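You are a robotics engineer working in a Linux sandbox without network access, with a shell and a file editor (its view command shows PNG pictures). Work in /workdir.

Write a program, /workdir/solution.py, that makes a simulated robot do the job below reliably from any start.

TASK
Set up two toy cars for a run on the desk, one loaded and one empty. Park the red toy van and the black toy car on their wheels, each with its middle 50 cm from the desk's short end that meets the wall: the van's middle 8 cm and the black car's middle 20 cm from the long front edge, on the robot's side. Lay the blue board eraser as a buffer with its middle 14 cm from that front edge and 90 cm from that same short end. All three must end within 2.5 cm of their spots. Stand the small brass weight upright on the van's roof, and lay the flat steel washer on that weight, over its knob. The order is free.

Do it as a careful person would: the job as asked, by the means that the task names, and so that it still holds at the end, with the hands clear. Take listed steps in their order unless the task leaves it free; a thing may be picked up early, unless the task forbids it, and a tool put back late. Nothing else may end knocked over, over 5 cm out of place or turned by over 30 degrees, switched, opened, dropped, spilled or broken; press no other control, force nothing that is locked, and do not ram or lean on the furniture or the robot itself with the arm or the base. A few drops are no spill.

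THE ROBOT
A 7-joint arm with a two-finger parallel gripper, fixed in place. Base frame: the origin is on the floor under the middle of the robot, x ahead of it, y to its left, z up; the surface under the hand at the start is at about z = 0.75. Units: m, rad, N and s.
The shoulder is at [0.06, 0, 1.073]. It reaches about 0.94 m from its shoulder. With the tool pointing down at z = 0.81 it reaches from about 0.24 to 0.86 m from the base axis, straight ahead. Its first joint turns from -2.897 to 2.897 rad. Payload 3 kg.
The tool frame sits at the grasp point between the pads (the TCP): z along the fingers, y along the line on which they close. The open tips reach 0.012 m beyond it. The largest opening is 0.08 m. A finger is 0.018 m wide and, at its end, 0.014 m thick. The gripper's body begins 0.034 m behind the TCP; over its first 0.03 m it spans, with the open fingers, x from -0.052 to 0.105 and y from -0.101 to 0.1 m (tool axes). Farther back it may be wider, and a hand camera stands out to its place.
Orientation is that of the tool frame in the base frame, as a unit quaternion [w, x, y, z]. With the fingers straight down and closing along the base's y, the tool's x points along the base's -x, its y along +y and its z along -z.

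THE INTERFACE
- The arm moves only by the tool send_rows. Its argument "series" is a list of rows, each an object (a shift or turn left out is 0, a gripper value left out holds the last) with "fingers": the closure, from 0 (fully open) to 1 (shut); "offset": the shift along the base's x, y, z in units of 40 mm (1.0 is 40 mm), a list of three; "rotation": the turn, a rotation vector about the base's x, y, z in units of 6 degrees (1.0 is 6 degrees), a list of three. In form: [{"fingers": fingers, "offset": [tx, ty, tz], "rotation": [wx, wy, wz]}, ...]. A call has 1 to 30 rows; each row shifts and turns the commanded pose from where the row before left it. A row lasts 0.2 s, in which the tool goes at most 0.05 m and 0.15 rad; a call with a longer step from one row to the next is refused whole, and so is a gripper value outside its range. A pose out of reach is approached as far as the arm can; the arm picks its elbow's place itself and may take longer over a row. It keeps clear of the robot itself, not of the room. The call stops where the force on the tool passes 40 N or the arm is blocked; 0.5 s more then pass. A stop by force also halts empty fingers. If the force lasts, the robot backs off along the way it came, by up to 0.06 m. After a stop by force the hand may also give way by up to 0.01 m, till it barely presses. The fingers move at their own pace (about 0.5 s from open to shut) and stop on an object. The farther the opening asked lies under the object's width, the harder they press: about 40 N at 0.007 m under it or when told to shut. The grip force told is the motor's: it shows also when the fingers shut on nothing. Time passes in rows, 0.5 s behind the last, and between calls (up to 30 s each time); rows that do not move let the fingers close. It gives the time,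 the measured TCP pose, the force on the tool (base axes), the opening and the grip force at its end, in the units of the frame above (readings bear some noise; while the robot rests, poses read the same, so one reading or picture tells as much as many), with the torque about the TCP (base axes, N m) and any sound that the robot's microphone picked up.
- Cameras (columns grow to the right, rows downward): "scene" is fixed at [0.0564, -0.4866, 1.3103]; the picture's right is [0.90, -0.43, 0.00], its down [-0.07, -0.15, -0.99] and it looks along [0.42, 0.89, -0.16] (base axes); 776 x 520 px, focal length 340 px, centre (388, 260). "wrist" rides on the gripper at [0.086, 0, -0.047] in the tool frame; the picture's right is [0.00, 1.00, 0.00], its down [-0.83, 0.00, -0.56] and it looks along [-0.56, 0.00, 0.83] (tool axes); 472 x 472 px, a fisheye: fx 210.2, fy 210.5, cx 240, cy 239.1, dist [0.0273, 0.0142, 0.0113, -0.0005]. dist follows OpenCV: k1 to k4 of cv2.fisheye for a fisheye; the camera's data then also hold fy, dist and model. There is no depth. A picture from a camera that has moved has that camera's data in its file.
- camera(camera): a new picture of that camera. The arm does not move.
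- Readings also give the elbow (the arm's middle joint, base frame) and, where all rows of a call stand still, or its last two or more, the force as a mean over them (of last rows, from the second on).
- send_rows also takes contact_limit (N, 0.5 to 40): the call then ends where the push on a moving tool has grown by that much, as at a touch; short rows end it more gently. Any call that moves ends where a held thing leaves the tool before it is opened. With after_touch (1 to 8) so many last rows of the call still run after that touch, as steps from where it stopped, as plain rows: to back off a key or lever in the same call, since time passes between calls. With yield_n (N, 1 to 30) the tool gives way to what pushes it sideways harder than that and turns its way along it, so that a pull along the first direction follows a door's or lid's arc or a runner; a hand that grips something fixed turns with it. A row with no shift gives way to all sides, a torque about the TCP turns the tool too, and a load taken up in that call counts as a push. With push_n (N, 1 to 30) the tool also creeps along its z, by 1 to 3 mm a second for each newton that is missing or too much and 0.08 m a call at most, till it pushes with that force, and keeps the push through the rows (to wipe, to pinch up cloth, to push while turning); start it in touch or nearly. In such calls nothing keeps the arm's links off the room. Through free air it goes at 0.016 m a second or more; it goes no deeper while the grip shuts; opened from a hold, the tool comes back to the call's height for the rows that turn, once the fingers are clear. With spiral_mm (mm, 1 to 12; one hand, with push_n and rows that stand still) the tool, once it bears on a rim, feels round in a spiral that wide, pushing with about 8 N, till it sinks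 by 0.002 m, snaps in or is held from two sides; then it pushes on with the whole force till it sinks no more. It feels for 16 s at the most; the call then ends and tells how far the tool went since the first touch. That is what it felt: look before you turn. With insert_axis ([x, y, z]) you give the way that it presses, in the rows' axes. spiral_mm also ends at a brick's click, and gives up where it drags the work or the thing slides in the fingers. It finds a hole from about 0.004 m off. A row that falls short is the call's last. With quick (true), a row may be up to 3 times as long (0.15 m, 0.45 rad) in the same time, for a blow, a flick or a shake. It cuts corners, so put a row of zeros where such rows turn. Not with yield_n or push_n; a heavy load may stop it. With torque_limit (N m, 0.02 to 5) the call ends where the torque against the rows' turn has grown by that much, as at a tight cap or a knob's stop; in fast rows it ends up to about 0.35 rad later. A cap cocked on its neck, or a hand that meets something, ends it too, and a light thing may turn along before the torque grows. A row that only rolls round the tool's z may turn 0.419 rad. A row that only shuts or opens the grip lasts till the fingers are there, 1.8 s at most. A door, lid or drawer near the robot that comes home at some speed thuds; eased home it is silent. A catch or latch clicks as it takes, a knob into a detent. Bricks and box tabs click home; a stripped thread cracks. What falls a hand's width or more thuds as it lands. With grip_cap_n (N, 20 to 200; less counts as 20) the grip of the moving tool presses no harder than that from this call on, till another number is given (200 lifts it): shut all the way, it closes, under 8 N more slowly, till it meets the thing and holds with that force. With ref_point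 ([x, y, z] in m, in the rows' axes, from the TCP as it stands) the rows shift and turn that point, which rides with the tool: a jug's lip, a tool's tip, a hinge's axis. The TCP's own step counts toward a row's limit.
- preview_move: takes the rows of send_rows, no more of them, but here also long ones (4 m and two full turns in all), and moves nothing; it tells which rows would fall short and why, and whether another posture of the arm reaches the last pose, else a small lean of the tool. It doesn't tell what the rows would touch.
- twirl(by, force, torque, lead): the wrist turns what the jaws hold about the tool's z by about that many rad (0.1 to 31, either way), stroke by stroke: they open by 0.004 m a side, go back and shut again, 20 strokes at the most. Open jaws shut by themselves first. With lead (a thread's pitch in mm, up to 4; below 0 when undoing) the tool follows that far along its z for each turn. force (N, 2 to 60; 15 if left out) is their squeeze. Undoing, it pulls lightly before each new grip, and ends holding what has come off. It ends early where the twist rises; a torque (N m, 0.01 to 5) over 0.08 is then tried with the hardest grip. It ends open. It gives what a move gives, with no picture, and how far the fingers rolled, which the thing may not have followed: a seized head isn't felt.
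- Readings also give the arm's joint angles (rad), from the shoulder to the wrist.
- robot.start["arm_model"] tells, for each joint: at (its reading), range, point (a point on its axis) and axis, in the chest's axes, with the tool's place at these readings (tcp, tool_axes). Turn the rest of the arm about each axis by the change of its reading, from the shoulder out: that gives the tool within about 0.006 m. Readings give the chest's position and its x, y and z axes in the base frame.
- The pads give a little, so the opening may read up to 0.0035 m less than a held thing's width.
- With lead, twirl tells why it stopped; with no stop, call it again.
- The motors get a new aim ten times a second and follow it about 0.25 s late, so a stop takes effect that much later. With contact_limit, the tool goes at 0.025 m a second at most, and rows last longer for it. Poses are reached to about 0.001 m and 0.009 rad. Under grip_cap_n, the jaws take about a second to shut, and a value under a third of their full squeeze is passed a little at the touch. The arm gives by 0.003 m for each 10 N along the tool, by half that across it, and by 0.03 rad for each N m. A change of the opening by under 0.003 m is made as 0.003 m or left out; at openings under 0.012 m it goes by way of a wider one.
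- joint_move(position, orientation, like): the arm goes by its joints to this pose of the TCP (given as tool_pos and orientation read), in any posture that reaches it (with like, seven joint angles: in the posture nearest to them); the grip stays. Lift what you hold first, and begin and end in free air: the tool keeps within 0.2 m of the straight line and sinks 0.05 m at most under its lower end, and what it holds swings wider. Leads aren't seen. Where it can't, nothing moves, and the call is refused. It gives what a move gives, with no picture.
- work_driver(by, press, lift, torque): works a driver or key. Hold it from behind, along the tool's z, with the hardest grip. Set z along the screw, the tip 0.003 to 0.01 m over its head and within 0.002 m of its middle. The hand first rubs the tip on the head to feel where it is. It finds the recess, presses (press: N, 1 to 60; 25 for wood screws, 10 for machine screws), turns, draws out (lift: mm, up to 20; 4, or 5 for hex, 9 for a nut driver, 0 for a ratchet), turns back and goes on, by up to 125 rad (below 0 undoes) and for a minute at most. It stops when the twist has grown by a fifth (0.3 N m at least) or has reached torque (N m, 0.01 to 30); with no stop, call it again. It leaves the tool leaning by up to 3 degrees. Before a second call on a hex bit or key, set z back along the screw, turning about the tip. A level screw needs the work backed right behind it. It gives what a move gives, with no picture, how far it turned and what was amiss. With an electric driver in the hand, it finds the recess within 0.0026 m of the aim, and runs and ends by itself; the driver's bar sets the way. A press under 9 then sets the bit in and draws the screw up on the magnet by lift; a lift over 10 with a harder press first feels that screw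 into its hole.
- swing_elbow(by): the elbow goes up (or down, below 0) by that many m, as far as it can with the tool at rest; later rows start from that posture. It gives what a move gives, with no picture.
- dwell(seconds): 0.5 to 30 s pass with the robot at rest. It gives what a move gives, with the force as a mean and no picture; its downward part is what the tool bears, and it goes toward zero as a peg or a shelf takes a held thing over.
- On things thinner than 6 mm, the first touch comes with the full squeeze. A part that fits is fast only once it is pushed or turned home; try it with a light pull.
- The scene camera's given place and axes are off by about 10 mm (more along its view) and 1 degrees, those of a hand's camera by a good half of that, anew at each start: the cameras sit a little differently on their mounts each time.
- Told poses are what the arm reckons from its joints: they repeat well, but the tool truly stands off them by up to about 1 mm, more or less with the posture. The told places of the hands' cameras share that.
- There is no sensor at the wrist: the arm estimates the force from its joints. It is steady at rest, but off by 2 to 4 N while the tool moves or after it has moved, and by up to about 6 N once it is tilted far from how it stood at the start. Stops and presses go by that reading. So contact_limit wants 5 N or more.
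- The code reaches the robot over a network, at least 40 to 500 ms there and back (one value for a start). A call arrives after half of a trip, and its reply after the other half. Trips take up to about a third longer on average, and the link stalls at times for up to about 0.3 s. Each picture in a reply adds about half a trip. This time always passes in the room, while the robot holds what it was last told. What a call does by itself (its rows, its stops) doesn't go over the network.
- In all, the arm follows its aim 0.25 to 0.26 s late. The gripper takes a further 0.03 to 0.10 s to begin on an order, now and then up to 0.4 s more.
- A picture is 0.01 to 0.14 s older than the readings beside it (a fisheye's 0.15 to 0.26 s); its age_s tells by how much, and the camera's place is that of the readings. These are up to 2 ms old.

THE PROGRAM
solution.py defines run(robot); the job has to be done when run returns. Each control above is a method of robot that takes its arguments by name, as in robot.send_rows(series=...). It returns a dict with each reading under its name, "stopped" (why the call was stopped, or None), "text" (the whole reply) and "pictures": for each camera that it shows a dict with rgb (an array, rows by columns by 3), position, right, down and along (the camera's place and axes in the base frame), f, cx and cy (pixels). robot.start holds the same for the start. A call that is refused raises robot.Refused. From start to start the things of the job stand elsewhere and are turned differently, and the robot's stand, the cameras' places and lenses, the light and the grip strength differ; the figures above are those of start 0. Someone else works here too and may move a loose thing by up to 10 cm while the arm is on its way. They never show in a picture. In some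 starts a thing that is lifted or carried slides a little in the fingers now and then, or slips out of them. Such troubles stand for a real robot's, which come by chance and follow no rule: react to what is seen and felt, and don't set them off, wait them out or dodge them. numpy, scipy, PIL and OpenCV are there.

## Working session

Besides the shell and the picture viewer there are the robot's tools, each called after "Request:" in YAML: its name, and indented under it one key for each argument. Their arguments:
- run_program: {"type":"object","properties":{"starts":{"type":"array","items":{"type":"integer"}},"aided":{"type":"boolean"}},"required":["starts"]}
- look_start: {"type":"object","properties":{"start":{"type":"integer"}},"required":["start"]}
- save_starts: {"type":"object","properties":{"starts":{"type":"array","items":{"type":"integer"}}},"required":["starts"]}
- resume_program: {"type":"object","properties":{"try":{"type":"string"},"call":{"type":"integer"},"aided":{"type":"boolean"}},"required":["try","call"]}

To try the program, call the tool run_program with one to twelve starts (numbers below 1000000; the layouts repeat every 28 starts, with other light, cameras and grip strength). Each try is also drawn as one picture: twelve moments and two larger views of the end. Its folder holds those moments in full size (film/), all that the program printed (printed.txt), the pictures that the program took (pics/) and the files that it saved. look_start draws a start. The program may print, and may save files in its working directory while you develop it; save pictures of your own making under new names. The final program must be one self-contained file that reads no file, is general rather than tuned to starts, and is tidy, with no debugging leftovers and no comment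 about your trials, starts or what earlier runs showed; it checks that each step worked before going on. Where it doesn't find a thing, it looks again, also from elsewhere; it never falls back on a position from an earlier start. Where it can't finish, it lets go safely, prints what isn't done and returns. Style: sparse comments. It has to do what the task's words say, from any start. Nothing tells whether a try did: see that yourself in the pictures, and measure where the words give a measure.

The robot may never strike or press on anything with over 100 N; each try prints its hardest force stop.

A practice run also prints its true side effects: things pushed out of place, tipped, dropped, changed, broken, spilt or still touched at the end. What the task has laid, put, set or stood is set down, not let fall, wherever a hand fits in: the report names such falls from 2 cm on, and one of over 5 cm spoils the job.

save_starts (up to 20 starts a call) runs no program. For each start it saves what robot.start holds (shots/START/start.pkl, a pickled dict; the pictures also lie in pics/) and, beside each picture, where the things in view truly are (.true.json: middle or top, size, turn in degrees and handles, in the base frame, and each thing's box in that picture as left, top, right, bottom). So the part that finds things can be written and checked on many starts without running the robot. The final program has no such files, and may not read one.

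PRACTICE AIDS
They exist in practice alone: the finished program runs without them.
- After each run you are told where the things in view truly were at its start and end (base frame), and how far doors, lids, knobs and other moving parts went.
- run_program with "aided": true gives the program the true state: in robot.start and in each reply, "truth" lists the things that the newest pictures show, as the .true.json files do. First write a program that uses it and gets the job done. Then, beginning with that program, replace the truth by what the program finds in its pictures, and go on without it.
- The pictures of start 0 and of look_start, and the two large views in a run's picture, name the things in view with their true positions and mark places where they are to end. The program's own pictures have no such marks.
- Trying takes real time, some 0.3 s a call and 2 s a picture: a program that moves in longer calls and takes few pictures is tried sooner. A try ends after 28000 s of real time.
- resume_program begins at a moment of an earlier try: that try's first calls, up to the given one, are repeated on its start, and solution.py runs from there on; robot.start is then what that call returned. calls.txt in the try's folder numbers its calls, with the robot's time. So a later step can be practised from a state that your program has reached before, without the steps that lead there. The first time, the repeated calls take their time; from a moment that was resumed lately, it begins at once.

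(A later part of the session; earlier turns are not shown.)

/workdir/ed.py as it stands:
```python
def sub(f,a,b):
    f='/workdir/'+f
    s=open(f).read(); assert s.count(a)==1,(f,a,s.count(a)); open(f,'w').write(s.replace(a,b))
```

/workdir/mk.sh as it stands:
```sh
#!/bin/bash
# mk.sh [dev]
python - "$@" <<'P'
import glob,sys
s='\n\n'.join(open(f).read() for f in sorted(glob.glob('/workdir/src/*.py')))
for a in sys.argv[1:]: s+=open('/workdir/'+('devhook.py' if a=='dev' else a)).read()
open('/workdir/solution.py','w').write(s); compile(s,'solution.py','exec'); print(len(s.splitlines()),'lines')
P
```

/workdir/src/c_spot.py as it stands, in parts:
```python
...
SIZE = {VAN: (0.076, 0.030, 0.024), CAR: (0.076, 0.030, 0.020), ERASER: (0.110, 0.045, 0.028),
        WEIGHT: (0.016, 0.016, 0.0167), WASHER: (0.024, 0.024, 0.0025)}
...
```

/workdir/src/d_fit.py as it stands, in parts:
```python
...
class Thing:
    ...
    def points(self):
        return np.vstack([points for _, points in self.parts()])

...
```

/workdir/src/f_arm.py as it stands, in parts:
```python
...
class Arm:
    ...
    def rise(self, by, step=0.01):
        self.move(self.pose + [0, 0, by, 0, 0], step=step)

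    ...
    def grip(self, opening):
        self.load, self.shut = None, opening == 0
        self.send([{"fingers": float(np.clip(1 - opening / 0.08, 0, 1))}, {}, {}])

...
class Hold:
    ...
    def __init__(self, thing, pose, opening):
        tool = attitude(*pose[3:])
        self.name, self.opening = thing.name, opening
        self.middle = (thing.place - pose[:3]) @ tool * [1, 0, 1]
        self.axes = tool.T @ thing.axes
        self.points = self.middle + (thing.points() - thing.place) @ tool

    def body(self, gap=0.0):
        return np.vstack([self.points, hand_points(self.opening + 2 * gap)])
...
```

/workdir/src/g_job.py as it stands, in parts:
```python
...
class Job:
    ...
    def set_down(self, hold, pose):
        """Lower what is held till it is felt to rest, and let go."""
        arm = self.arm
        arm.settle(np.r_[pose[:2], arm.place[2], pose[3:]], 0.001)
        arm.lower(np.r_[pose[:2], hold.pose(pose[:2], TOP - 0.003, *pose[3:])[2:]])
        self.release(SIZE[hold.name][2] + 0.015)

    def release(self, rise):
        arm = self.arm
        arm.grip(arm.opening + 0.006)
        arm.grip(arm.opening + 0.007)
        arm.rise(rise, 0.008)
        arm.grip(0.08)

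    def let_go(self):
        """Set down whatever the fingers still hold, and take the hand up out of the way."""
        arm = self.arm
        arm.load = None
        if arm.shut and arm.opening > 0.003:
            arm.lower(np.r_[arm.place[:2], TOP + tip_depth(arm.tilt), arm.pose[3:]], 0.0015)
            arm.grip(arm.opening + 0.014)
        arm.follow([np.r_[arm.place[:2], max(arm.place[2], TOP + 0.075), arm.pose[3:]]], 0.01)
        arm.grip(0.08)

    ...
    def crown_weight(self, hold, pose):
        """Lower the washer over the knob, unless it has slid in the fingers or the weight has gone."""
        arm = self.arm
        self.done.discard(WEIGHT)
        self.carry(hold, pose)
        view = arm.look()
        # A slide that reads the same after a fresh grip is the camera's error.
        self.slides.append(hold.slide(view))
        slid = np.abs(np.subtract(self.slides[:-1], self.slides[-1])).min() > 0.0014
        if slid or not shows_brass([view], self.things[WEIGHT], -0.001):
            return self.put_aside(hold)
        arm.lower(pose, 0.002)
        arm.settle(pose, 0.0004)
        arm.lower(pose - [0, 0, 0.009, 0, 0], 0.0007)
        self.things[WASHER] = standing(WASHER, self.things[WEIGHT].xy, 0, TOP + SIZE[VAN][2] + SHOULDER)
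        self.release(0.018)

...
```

Request:
run_program:
  starts: [8,9,12,13,14,15]
  aided: true

```text
start 8: the program ran to its end; ended at 448 s after 210 calls; force stops 0; side effects: none; picture: runs/014_start8/film.png
truly, at the start (base frame, m): red toy van middle [0.513, 0.179, 0.764], turned 45.0 degrees; oak desk middle [0.717, 0.384, 0.375], turned 45.0 degrees; black toy car middle [0.757, 0.353, 0.762], turned -17.0 degrees; board eraser middle [0.307, 0.443, 0.764], turned 45.0 degrees; twenty gram weight middle [0.606, 0.1, 0.758], turned 114.0 degrees; washer middle [0.626, 0.077, 0.751], turned -137.0 degrees; microphone mute key middle [0.504, 0.511, 0.925], slid to -0.0 (shut 0.0, open 0.002); microphone head middle [0.504, 0.511, 0.87], turned to -0.0 degrees (shut 0.0, open 35.0); desk microphone middle [0.504, 0.511, 0.8], turned 45.0 degrees; blue toy car middle [0.614, 0.42, 0.762], turned -56.0 degrees; portable drive middle [0.671, 0.335, 0.761], turned 124.0 degrees
truly, at the end (base frame, m): red toy van middle [0.213, 0.467, 0.764], turned -46.0 degrees; oak desk middle [0.717, 0.384, 0.375], turned 45.0 degrees; black toy car middle [0.299, 0.553, 0.762], turned -45.0 degrees; board eraser middle [0.537, 0.225, 0.764], turned 45.0 degrees; twenty gram weight middle [0.204, 0.476, 0.782], turned -161.0 degrees; washer middle [0.204, 0.477, 0.785], turned -140.0 degrees; black car front right wheel middle [0.308, 0.529, 0.756], turned to -0.0 degrees (shut 0.0, open 360.0); microphone head middle [0.504, 0.511, 0.87], turned to -0.0 degrees (shut 0.0, open 35.0); kit leaflet middle [0.407, 0.633, 0.751], its own corners [[0.418, 0.543, 0.75], [0.496, 0.614, 0.751], [0.397, 0.724, 0.75], [0.319, 0.653, 0.75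]], 100% lying open; desk microphone middle [0.504, 0.511, 0.8], turned 45.0 degrees; phone home key middle [0.398, 0.751, 0.761], slid to -0.0 (shut 0.0, open 0.002); open bead bag middle [0.265, 0.853, 0.759]; top right desk drawer middle [0.437, 0.444, 0.614], slid to 0.0 (shut 0.0, open 0.4); pen middle [0.453, 0.781, 0.765], turned 48.0 degrees
truly, parts that move: microphone mute key slides from 0 (shut) to 2 (open) mm: -0 at the start, -0 to -0 on the way, -0 at the end; microphone head turns from 0 (shut) to 35 (open) degrees: -0 at the start, -0 to -0 on the way, -0 at the end; phone home key slides from 0 (shut) to 2 (open) mm: -0 at the start, -0 to -0 on the way, -0 at the end; top left desk drawer slides from 0 (shut) to 400 (open) mm: 0 at the start, 0 to 0 on the way, 0 at the end; monitor screen turns from 0 (shut) to 15 (open) degrees: -0 at the start, -0 to -0 on the way, -0 at the end; top right desk drawer slides from 0 (shut) to 400 (open) mm: 0 at the start, 0 to 0 on the way, 0 at the end; red van front left wheel turns from 0 (shut) to 360 (open) degrees: 0 at the start, -0.7 to 1.7 on the way, -0.4 at the end; red van rear left wheel turns from 0 (shut) to 360 (open) degrees: 0 at the start, -3 to 0 on the way, -3 at the end
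Done. t448 calls 210 pics 41 cpu 57

start 9: the program ran to its end; ended at 497 s after 240 calls; force stops 0; side effects: none; picture: runs/014_start9/film.png
truly, at the start (base frame, m): red toy van middle [0.569, 0.17, 0.764], turned 45.0 degrees; oak desk middle [0.787, 0.384, 0.375], turned 45.0 degrees; black toy car middle [0.827, 0.353, 0.762], turned -17.0 degrees; board eraser middle [0.484, 0.351, 0.764], turned 45.0 degrees; twenty gram weight middle [0.409, 0.361, 0.758], turned 116.0 degrees; washer middle [0.497, 0.242, 0.751], turned 117.0 degrees; microphone head middle [0.575, 0.511, 0.87], turned to -0.0 degrees (shut 0.0, open 35.0); kit leaflet middle [0.478, 0.633, 0.751], its own corners [[0.489, 0.543, 0.75], [0.567, 0.614, 0.751], [0.468, 0.724, 0.75], [0.39, 0.653, 0.75]], 100% lying open; desk microphone middle [0.575, 0.511, 0.8], turned 45.0 degrees
truly, at the end (base frame, m): red toy van middle [0.284, 0.466, 0.764], turned -45.0 degrees; oak desk middle [0.787, 0.384, 0.375], turned 45.0 degrees; black toy car middle [0.37, 0.551, 0.762], turned -46.0 degrees; board eraser middle [0.608, 0.223, 0.764], turned 45.0 degrees; twenty gram weight middle [0.274, 0.474, 0.782], turned 116.0 degrees; washer middle [0.274, 0.474, 0.785], turned 120.0 degrees; microphone head middle [0.575, 0.511, 0.87], turned to -0.0 degrees (shut 0.0, open 35.0); kit leaflet middle [0.478, 0.633, 0.751], its own corners [[0.489, 0.543, 0.75], [0.567, 0.614, 0.751], [0.468, 0.724, 0.75], [0.39, 0.653, 0.75]], 100% lying open; desk microphone middle [0.575, 0.511, 0.8], turned 45.0 degrees; phone home key middle [0.468, 0.751, 0.761], slid to -0.0 (shut 0.0, open 0.002); open bead bag middle [0.335, 0.853, 0.759]; top right desk drawer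 middle [0.508, 0.444, 0.614], slid to 0.0 (shut 0.0, open 0.4); pen middle [0.524, 0.781, 0.765], turned 48.0 degrees
truly, parts that move: microphone head turns from 0 (shut) to 35 (open) degrees: -0 at the start, -0 to -0 on the way, -0 at the end; top left desk drawer slides from 0 (shut) to 400 (open) mm: 0 at the start, 0 to 0 on the way, 0 at the end; phone home key slides from 0 (shut) to 2 (open) mm: -0 at the start, -0 to -0 on the way, -0 at the end; monitor screen turns from 0 (shut) to 15 (open) degrees: -0 at the start, -0 to -0 on the way, -0 at the end; top right desk drawer slides from 0 (shut) to 400 (open) mm: 0 at the start, 0 to 0 on the way, 0 at the end; red van front left wheel turns from 0 (shut) to 360 (open) degrees: 0 at the start, -2.1 to 0 on the way, -2.1 at the end; red van rear left wheel turns from 0 (shut) to 360 (open) degrees: 0 at the start, -2.2 to 0 on the way, -2.2 at the end; microphone mute key slides from 0 (shut) to 2 (open) mm: -0 at the start, -0 to -0 on the way, -0 at the end
Done. t497 calls 240 pics 48 cpu 60

start 12: the program ran to its end; ended at 534 s after 247 calls; force stops 0; side effects: none; picture: runs/014_start12/film.png
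truly, at the start (base frame, m): red toy van middle [0.656, 0.235, 0.764], turned 45.0 degrees; oak desk middle [0.787, 0.384, 0.375], turned 45.0 degrees; black toy car middle [0.827, 0.353, 0.762], turned -17.0 degrees; board eraser middle [0.455, 0.317, 0.764], turned 45.0 degrees; twenty gram weight middle [0.61, 0.426, 0.758], turned 77.0 degrees; washer middle [0.574, 0.141, 0.751], turned 51.0 degrees; microphone mute key middle [0.575, 0.511, 0.925], slid to -0.0 (shut 0.0, open 0.002); microphone head middle [0.575, 0.511, 0.87], turned to -0.0 degrees (shut 0.0, open 35.0); kit leaflet middle [0.478, 0.633, 0.751], its own corners [[0.489, 0.543, 0.75], [0.567, 0.614, 0.751], [0.468, 0.724, 0.75], [0.39, 0.653, 0.75]], 100% lying open; desk microphone middle [0.575, 0.511, 0.8], turned 45.0 degrees
truly, at the end (base frame, m): red toy van middle [0.285, 0.466, 0.764], turned -46.0 degrees; oak desk middle [0.787, 0.384, 0.375], turned 45.0 degrees; black toy car middle [0.371, 0.55, 0.762], turned -45.0 degrees; board eraser middle [0.609, 0.225, 0.764], turned 45.0 degrees; twenty gram weight middle [0.277, 0.473, 0.782], turned 32.0 degrees; washer middle [0.274, 0.474, 0.785], turned 44.0 degrees; microphone mute key middle [0.575, 0.511, 0.925], slid to -0.0 (shut 0.0, open 0.002); microphone head middle [0.575, 0.511, 0.87], turned to -0.0 degrees (shut 0.0, open 35.0); kit leaflet middle [0.478, 0.633, 0.751], its own corners [[0.489, 0.543, 0.75], [0.567, 0.614, 0.751], [0.468, 0.724, 0.75], [0.39, 0.653, 0.75]], 100% lying open; desk microphone middle [0.575, 0.511, 0.8], turned 45.0 degrees; phone home key middle [0.468, 0.751, 0.761], slid to -0.0 (shut 0.0, open 0.002); open bead bag middle [0.335, 0.853, 0.759]; top right desk drawer middle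 [0.508, 0.444, 0.614], slid to 0.0 (shut 0.0, open 0.4); pen middle [0.524, 0.781, 0.765], turned 48.0 degrees
truly, parts that move: microphone mute key slides from 0 (shut) to 2 (open) mm: -0 at the start, -0 to -0 on the way, -0 at the end; microphone head turns from 0 (shut) to 35 (open) degrees: -0 at the start, -0 to -0 on the way, -0 at the end; top left desk drawer slides from 0 (shut) to 400 (open) mm: 0 at the start, 0 to 0 on the way, 0 at the end; phone home key slides from 0 (shut) to 2 (open) mm: -0 at the start, -0 to -0 on the way, -0 at the end; monitor screen turns from 0 (shut) to 15 (open) degrees: -0 at the start, -0 to -0 on the way, -0 at the end; blue car rear right wheel turns from 0 (shut) to 360 (open) degrees: 2.1 at the start, 2.1 to 2.1 on the way, 2.1 at the end; top right desk drawer slides from 0 (shut) to 400 (open) mm: 0 at the start, 0 to 0 on the way, 0 at the end; red van rear left wheel turns from 0 (shut) to 360 (open) degrees: 0 at the start, -1.9 to 0 on the way, -0.5 at the end
Done. t534 calls 247 pics 49 cpu 59

start 13: the program ran to its end; ended at 521 s after 220 calls; force stops 0; side effects: none; picture: runs/014_start13/film.png
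truly, at the start (base frame, m): red toy van middle [0.595, 0.165, 0.764], turned 45.0 degrees; oak desk middle [0.717, 0.314, 0.375], turned 45.0 degrees; black toy car middle [0.757, 0.283, 0.762], turned -17.0 degrees; board eraser middle [0.415, 0.159, 0.764], turned 45.0 degrees; twenty gram weight middle [0.269, 0.258, 0.758], turned -44.0 degrees; washer middle [0.636, 0.016, 0.751], turned 65.0 degrees; microphone mute key middle [0.504, 0.441, 0.925], slid to -0.0 (shut 0.0, open 0.002); microphone head middle [0.504, 0.441, 0.87], turned to -0.0 degrees (shut 0.0, open 35.0); portable drive middle [0.671, 0.265, 0.761], turned 124.0 degrees; blue toy car middle [0.614, 0.349, 0.762], turned -56.0 degrees; desk microphone middle [0.504, 0.441, 0.8], turned 45.0 degrees
truly, at the end (base frame, m): red toy van middle [0.214, 0.395, 0.764], turned -45.0 degrees; oak desk middle [0.717, 0.314, 0.375], turned 45.0 degrees; black toy car middle [0.299, 0.48, 0.762], turned -45.0 degrees; board eraser middle [0.539, 0.153, 0.764], turned 45.0 degrees; twenty gram weight middle [0.204, 0.403, 0.782], turned 137.0 degrees; washer middle [0.204, 0.403, 0.785], turned 63.0 degrees; microphone mute key middle [0.504, 0.441, 0.925], slid to -0.0 (shut 0.0, open 0.002); microphone head middle [0.504, 0.441, 0.87], turned to -0.0 degrees (shut 0.0, open 35.0); kit leaflet middle [0.407, 0.563, 0.751], its own corners [[0.418, 0.473, 0.75], [0.496, 0.543, 0.751], [0.397, 0.653, 0.75], [0.319, 0.583, 0.75]], 100% lying open; desk microphone middle [0.504, 0.441, 0.8], turned 45.0 degrees; phone home key middle [0.397, 0.68, 0.761], slid to -0.0 (shut 0.0, open 0.002); open bead bag middle [0.264, 0.783, 0.759]; top right desk drawer middle [0.437, 0.373, 0.614], slid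 to 0.0 (shut 0.0, open 0.4); pen middle [0.453, 0.711, 0.765], turned 48.0 degrees
truly, parts that move: microphone mute key slides from 0 (shut) to 2 (open) mm: -0 at the start, -0 to -0 on the way, -0 at the end; microphone head turns from 0 (shut) to 35 (open) degrees: -0 at the start, -0 to -0 on the way, -0 at the end; phone home key slides from 0 (shut) to 2 (open) mm: -0 at the start, -0 to -0 on the way, -0 at the end; top left desk drawer slides from 0 (shut) to 400 (open) mm: 0 at the start, 0 to 0 on the way, 0 at the end; top right desk drawer slides from 0 (shut) to 400 (open) mm: 0 at the start, 0 to 0 on the way, 0 at the end; red van rear left wheel turns from 0 (shut) to 360 (open) degrees: 0 at the start, 0 to 0.5 on the way, 0.5 at the end; red van front left wheel turns from 0 (shut) to 360 (open) degrees: 0 at the start, -1.7 to 3.2 on the way, -1.1 at the end; monitor power key slides from 0 (shut) to 2 (open) mm: -0 at the start, -0 to -0 on the way, -0 at the end
Done. t521 calls 220 pics 43 cpu 56

start 14: the program ran to its end; ended at 756 s after 308 calls; force stops 0; side effects: board eraser was let fall 4 cm into its place; picture: runs/014_start14/film.png
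truly, at the start (base frame, m): red toy van middle [0.633, 0.224, 0.764], turned 45.0 degrees; oak desk middle [0.752, 0.349, 0.375], turned 45.0 degrees; black toy car middle [0.792, 0.318, 0.762], turned -17.0 degrees; board eraser middle [0.387, 0.421, 0.764], turned 45.0 degrees; twenty gram weight middle [0.402, 0.368, 0.758], turned 74.0 degrees; washer middle [0.724, -0.115, 0.751], turned 107.0 degrees; microphone mute key middle [0.54, 0.476, 0.925], slid to -0.0 (shut 0.0, open 0.002); microphone head middle [0.54, 0.476, 0.87], turned to -0.0 degrees (shut 0.0, open 35.0); desk microphone middle [0.54, 0.476, 0.8], turned 45.0 degrees; blue toy car middle [0.649, 0.384, 0.762], turned -56.0 degrees; portable drive middle [0.706, 0.3, 0.761], turned 124.0 degrees; top right desk drawer middle [0.472, 0.408, 0.614], slid to 0.0 (shut 0.0, open 0.4); white bottle cap middle [0.654, 0.513, 0.76], turned 45.0 degrees; kit leaflet middle [0.443, 0.598, 0.751], its own corners [[0.453, 0.508, 0.75], [0.531, 0.578, 0.751], [0.432, 0.688, 0.75], [0.354, 0.618, 0.75]], 100% lying open; microphone cord middle [0.617, 0.61, 0.781]; paper scrap middle [0.663, 0.592, 0.751], its own corners [[0.644, 0.561, 0.751], [0.698, 0.586, 0.751], [0.681, 0.623, 0.751], [0.627, 0.597, 0.75]], 100% lying open
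truly, at the end (base frame, m): red toy van middle [0.249, 0.431, 0.764], turned -46.0 degrees; oak desk middle [0.752, 0.349, 0.375], turned 45.0 degrees; black toy car middle [0.335, 0.515, 0.762], turned -44.0 degrees; board eraser middle [0.573, 0.19, 0.764], turned 46.0 degrees; twenty gram weight middle [0.24, 0.439, 0.782], turned 44.0 degrees; washer middle [0.24, 0.44, 0.785], turned 122.0 degrees; black car front right wheel middle [0.345, 0.492, 0.756], turned to -0.1 degrees (shut 0.0, open 360.0); microphone head middle [0.54, 0.476, 0.87], turned to -0.0 degrees (shut 0.0, open 35.0); kit leaflet middle [0.443, 0.598, 0.751], its own corners [[0.453, 0.508, 0.75], [0.531, 0.578, 0.751], [0.432, 0.688, 0.75], [0.354, 0.618, 0.75]], 100% lying open; desk microphone middle [0.54, 0.476, 0.8], turned 45.0 degrees; phone home key middle [0.433, 0.716, 0.761], slid to -0.0 (shut 0.0, open 0.002); open bead bag middle [0.3, 0.818, 0.759]; top right desk drawer middle [0.472, 0.408, 0.614], slid to 0.0 (shut 0.0, open 0.4); pen middle [0.489, 0.746, 0.765], turned 48.0 degrees
truly, parts that move: microphone mute key slides from 0 (shut) to 2 (open) mm: -0 at the start, -0 to -0 on the way, -0 at the end; microphone head turns from 0 (shut) to 35 (open) degrees: -0 at the start, -0 to -0 on the way, -0 at the end; top right desk drawer slides from 0 (shut) to 400 (open) mm: 0 at the start, 0 to 0 on the way, 0 at the end; phone home key slides from 0 (shut) to 2 (open) mm: -0 at the start, -0 to -0 on the way, -0 at the end; top left desk drawer slides from 0 (shut) to 400 (open) mm: 0 at the start, 0 to 0 on the way, 0 at the end; monitor screen turns from 0 (shut) to 15 (open) degrees: -0 at the start, -0 to -0 on the way, -0 at the end; red van rear left wheel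 turns from 0 (shut) to 360 (open) degrees: 0 at the start, -0.7 to 82.8 on the way, 76.6 at the end; red van front left wheel turns from 0 (shut) to 360 (open) degrees: 0 at the start, 0 to 88.3 on the way, 82.2 at the end
brass weight: it slipped from the fingers / brass weight: the red van has moved / Done. t756 calls 308 pics 59 cpu 63

start 15: the program ran to its end; ended at 772 s after 327 calls; force stops 0; side effects: none; picture: runs/014_start15/film.png
truly, at the start (base frame, m): red toy van middle [0.646, 0.123, 0.764], turned 45.0 degrees; oak desk middle [0.752, 0.278, 0.375], turned 45.0 degrees; black toy car middle [0.792, 0.247, 0.762], turned -17.0 degrees; board eraser middle [0.357, 0.347, 0.764], turned 45.0 degrees; twenty gram weight middle [0.518, 0.054, 0.758], turned 18.0 degrees; washer middle [0.67, -0.067, 0.751], turned -164.0 degrees
truly, at the end (base frame, m): red toy van middle [0.249, 0.359, 0.764], turned -45.0 degrees; oak desk middle [0.752, 0.278, 0.375], turned 45.0 degrees; black toy car middle [0.334, 0.444, 0.762], turned -45.0 degrees; board eraser middle [0.572, 0.117, 0.764], turned 45.0 degrees; twenty gram weight middle [0.24, 0.367, 0.782], turned 19.0 degrees; washer middle [0.239, 0.367, 0.785], turned -134.0 degrees; microphone mute key middle [0.54, 0.405, 0.925], slid to -0.0 (shut 0.0, open 0.002); microphone head middle [0.54, 0.405, 0.87], turned to -0.0 degrees (shut 0.0, open 35.0); kit leaflet middle [0.443, 0.527, 0.751], its own corners [[0.453, 0.437, 0.75], [0.531, 0.507, 0.751], [0.432, 0.618, 0.75], [0.354, 0.547, 0.75]], 100% lying open; desk microphone middle [0.54, 0.405, 0.8], turned 45.0 degrees; open bead bag middle [0.3, 0.747, 0.759]; top right desk drawer middle [0.472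, 0.338, 0.614], slid to 0.0 (shut 0.0, open 0.4); pen middle [0.489, 0.675, 0.765], turned 48.0 degrees
truly, parts that move: microphone mute key slides from 0 (shut) to 2 (open) mm: -0 at the start, -0 to -0 on the way, -0 at the end; top left desk drawer slides from 0 (shut) to 400 (open) mm: 0 at the start, 0 to 0 on the way, 0 at the end; microphone head turns from 0 (shut) to 35 (open) degrees: -0 at the start, -0 to -0 on the way, -0 at the end; phone home key slides from 0 (shut) to 2 (open) mm: -0 at the start, -0 to -0 on the way, -0 at the end; monitor screen turns from 0 (shut) to 15 (open) degrees: -0 at the start, -0 to -0 on the way, -0 at the end; top right desk drawer slides from 0 (shut) to 400 (open) mm: 0 at the start, 0 to 0 on the way, 0 at the end; red van rear left wheel turns from 0 (shut) to 360 (open) degrees: 0 at the start, -617.4 to 0 on the way, -617.4 at the end; monitor power key slides from 0 (shut) to 2 (open) mm: -0 at the start, -0 to -0 on the way, -0 at the end
red van: it slipped from the fingers / black car: it slipped from the fingers / Done. t772 calls 327 pics 64 cpu 69
```

```bash
cd /workdir; cut -c1-220 runs/014_start14/out.txt | grep -v "search\|sight .*s0\.[5-9]"; grep -h "slide " runs/014*/out.txt
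```

```text
  #0-42 t78 p13 learn_desk  -> None |  w0.0799
  #48-55 t132 p16 pick red van -> [-0.0002 -0.      0.0036] | [ 0.6323  0.2245  0.7656 45.5395 -0.0444] w0.0286
      route (0.92 0.21 h12 y46) (0.89 0.18 h12 y-44) (0.81 0.10 h12 y-44) (0.73 0.09 h12 y-44) (0.65 0.08 h12 y-44) (0.57 0.08 h12 y-44) (0.50 0.08 h12 y-45) maxlift 12 n0
  #55-59 t153 p16 carry red van -> None | [  0.2494   0.4308   0.7777 -44.9226  -0.0692] w0.0284
  #60-64 t164 p16 release 0.039 -> None | [  0.2493   0.431    0.8073 -44.9223   0.1059] w0.0799
  #70-77 t196 p20 find black car -> None |  w0.0799
  #80-87 t218 p22 pick eraser -> [0.013  0.     0.0026] | [ 0.3963  0.4293  0.7666 45.1339 -0.0618] w0.0327
      route (0.60 0.18 h12 y45) (0.59 0.13 h12 y45) (0.65 0.09 h12 y45) (0.72 0.10 h12 y45) (0.78 0.10 h12 y45) (0.84 0.15 h12 y45) (0.90 0.15 h12 y45) maxlift 12 n0
  #87-90 t233 p22 carry eraser -> None | [ 0.5835  0.1973  0.7788 45.0289 -0.5549] w0.0327
  #91-95 t246 p22 release 0.043 -> None | [ 0.5835  0.1986  0.809  45.0279  0.1239] w0.0797
  #104-111 t278 p26 pick black car -> [-0.0224  0.      0.0002] | [  0.8115   0.3131   0.7678 163.4254  19.8968] w0.0294
      route (0.98 0.40 h12 y163) (1.06 0.34 h12 y133) (1.01 0.23 h12 y133) (0.89 0.24 h12 y133) (0.76 0.14 h12 y133) (0.64 0.09 h12 y133) (0.52 0.20 h12 y135) maxlift 12 n0
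  #111-117 t310 p26 carry black car -> None | [  0.3487   0.5006   0.7802 134.8863  19.8199] w0.0294
  #119-123 t324 p26 release 0.035 -> None | [  0.3501   0.5002   0.803  135.4078  19.7706] w0.0799
  #132-139 t356 p30 pick brass weight -> [0.0005 0.     0.0058] | [ 0.4029  0.3679  0.7642 44.5611 -0.1304] w0.0146
      route (0.65 0.14 h12 y45) (0.63 0.14 h12 y45) (0.59 0.14 h12 y45) (0.56 0.14 h12 y45) (0.52 0.13 h12 y45) (0.49 0.11 h29 y45) (0.49 0.08 h29 y44) maxlift 29 n8
  #139-141 carry brass weight RAISED Mishap('it slipped from the fingers')
brass weight: it slipped from the fingers
brass weight: the red van has moved
  #159-166 t414 p35 pick brass weight -> [ 0.0057 -0.      0.0061] | [ 0.2474  0.4438  0.7644 74.7945  0.0429] w0.0143
      route (0.49 0.09 h12 y75) (0.48 0.10 h12 y75) (0.47 0.10 h12 y60) (0.46 0.11 h12 y45) (0.45 0.13 h12 y45) (0.43 0.14 h12 y45) (0.42 0.15 h12 y45) maxlift 12 n0
  #166-168 t421 p35 carry brass weight -> None | [ 0.2386  0.5337  0.7761 44.6669  0.1495] w0.0143
  #171-175 t436 p35 release 0.0317 -> None | [ 0.2397  0.5332  0.7956 44.7728 -0.1495] w0.0797
  #166-175 t436 p35 put_aside brass weight -> None |  w0.0797
  #186-194 t470 p39 pick red van -> [-0.0004 -0.      0.0039] | [  0.2493   0.4121   0.7659 -25.07     0.1119] w0.0286
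      route (0.51 0.07 h12 y-25) (0.51 0.07 h12 y-25) (0.51 0.07 h12 y-25) (0.51 0.08 h12 y-30) (0.50 0.08 h12 y-35) (0.50 0.08 h12 y-40) (0.50 0.08 h12 y-45) maxlift 12 n0
  #194-196 t475 p39 carry red van -> None | [  0.2499   0.431    0.7777 -45.178   -0.2557] w0.0286
  #197-201 t486 p39 release 0.039 -> None | [  0.2496   0.4308   0.8048 -45.3898   0.1941] w0.0794
  #210-218 t524 p43 pick brass weight -> [0.0002 0.     0.0059] | [ 0.2361  0.5294  0.7642 44.7716  0.3364] w0.0143
      route (0.42 0.14 h12 y45) (0.43 0.13 h12 y45) (0.45 0.12 h12 y45) (0.47 0.12 h12 y45) (0.49 0.12 h29 y45) (0.49 0.10 h29 y45) (0.49 0.08 h29 y45) maxlift 29 n8
  #218-220 t530 p43 carry brass weight -> None | [ 0.2417  0.439   0.7944 44.7727 -0.1059] w0.0143
  #221-225 t540 p43 release 0.0317 -> None | [ 0.2416  0.4386  0.8189 44.8171  0.4491] w0.0797
  #236-243 t579 p46 pick washer -> [ 0.0006 -0.      0.011 ] | [ 0.7237 -0.1135  0.7622 30.1285 -0.    ] w0.0224
      route (1.22 0.03 h12 y30) (1.20 0.04 h12 y30) (1.16 0.05 h12 y30) (1.12 0.08 h12 y30) (1.09 0.09 h12 y40) (1.10 0.12 h12 y45) (1.11 0.15 h12 y45) maxlift 12 n0
  #243-245 t588 p46 carry washer -> None | [ 0.7291  0.0486  0.7741 44.6668  0.0435] w0.0224
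  #247-251 t600 p46 release 0.0175 -> None | [ 0.7305  0.0478  0.7797 45.1783 -0.4056] w0.0799
  #243-251 t600 p46 put_aside washer -> None |  w0.0799
  #260-267 t635 p49 pick washer -> [ 0.0007 -0.      0.0113] | [ 0.7308  0.0483  0.7626 44.9223 -0.0183] w0.0224
      route (1.11 0.15 h12 y45) (1.01 0.23 h12 y45) (0.89 0.23 h12 y45) (0.78 0.17 h12 y45) (0.67 0.13 h12 y45) (0.56 0.13 h12 y45) (0.49 0.08 h46 y45) maxlift 46 n9
  #267-272 t663 p49 carry washer -> None | [ 0.2412  0.4408  0.8088 44.9223 -0.3615] w0.0224
      slide -1.0 mid [ 0.7 -0.  11.3] [ 0.1  0.3 11.8]
  #275-279 t676 p50 release 0.018 -> None | [ 0.2408  0.4402  0.8143 44.9224 -0.0438] w0.0799
Done.
      slide -0.0 mid [ 0.1 -0.  11.1] [-0.  -0.6 11.4]
      slide -0.5 mid [-0.7  0.  11.3] [-1.2 -0.2 11. ]
      slide -1.0 mid [ 0.7 -0.  11.3] [ 0.1  0.3 11.8]
      slide -0.1 mid [ 0.6 -0.  11.4] [ 1.   0.1 11.9]
      slide -0.4 mid [ 0.1  0.  11.5] [ 0.6 -0.2 11.5]
      slide -0.1 mid [ 0.3  0.  11.1] [-0.4  0.  10.7]
```

View /workdir/runs/014_start14/film.png

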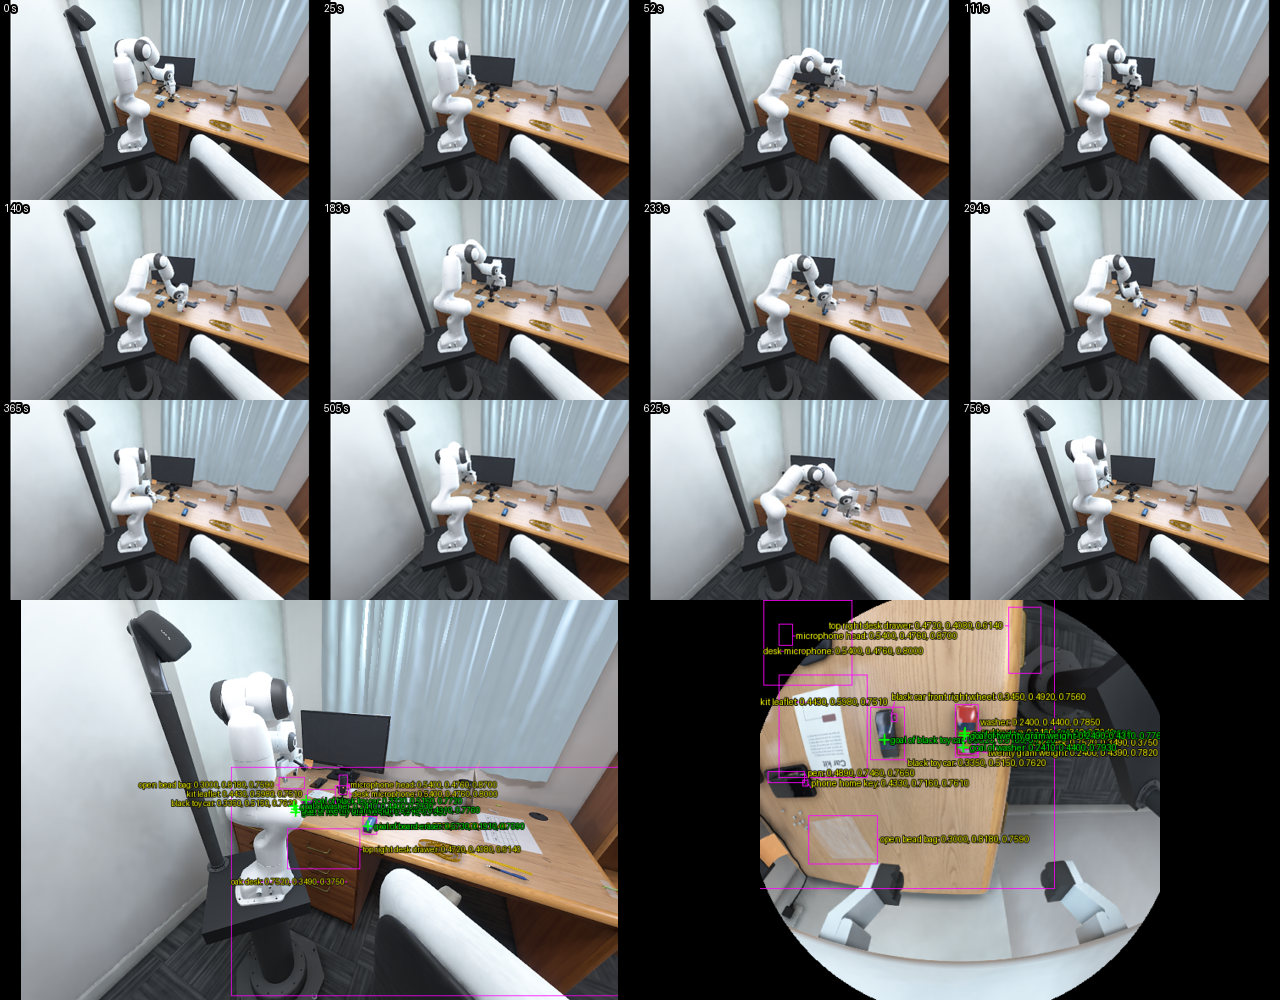

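```bash
cd /workdir && python - <<'E'
from ed import sub
sub('src/f_arm.py','''        self.points = self.middle + (thing.points() - thing.place) @ tool
''','''        self.points = self.middle + (thing.points() - thing.place) @ tool
        self.width = np.ptp(self.points[:, 1])
''')
sub('src/g_job.py','''        self.release(SIZE[hold.name][2] + 0.015)

    def release(self, rise):
        arm = self.arm
        arm.grip(arm.opening + 0.006)
        arm.grip(arm.opening + 0.007)
        arm.rise(rise, 0.008)
        arm.grip(0.08)
''','''        self.release(hold, SIZE[hold.name][2] + 0.015)

    def release(self, hold, rise):
        """Ease the grip, then open clear of the thing's full width: a soft one springs back."""
        arm = self.arm
        arm.grip(arm.opening + 0.006)
        arm.grip(hold.width + 0.012)
        arm.rise(rise, 0.008)
        arm.grip(0.08)
''')
sub('src/g_job.py','self.release(0.018)','self.release(hold, 0.018)')
sub('src/g_job.py','arm.grip(arm.opening + 0.014)','arm.grip(1.4 * arm.opening + 0.01)')
E
./mk.sh dev
```

```text
1354 lines
```

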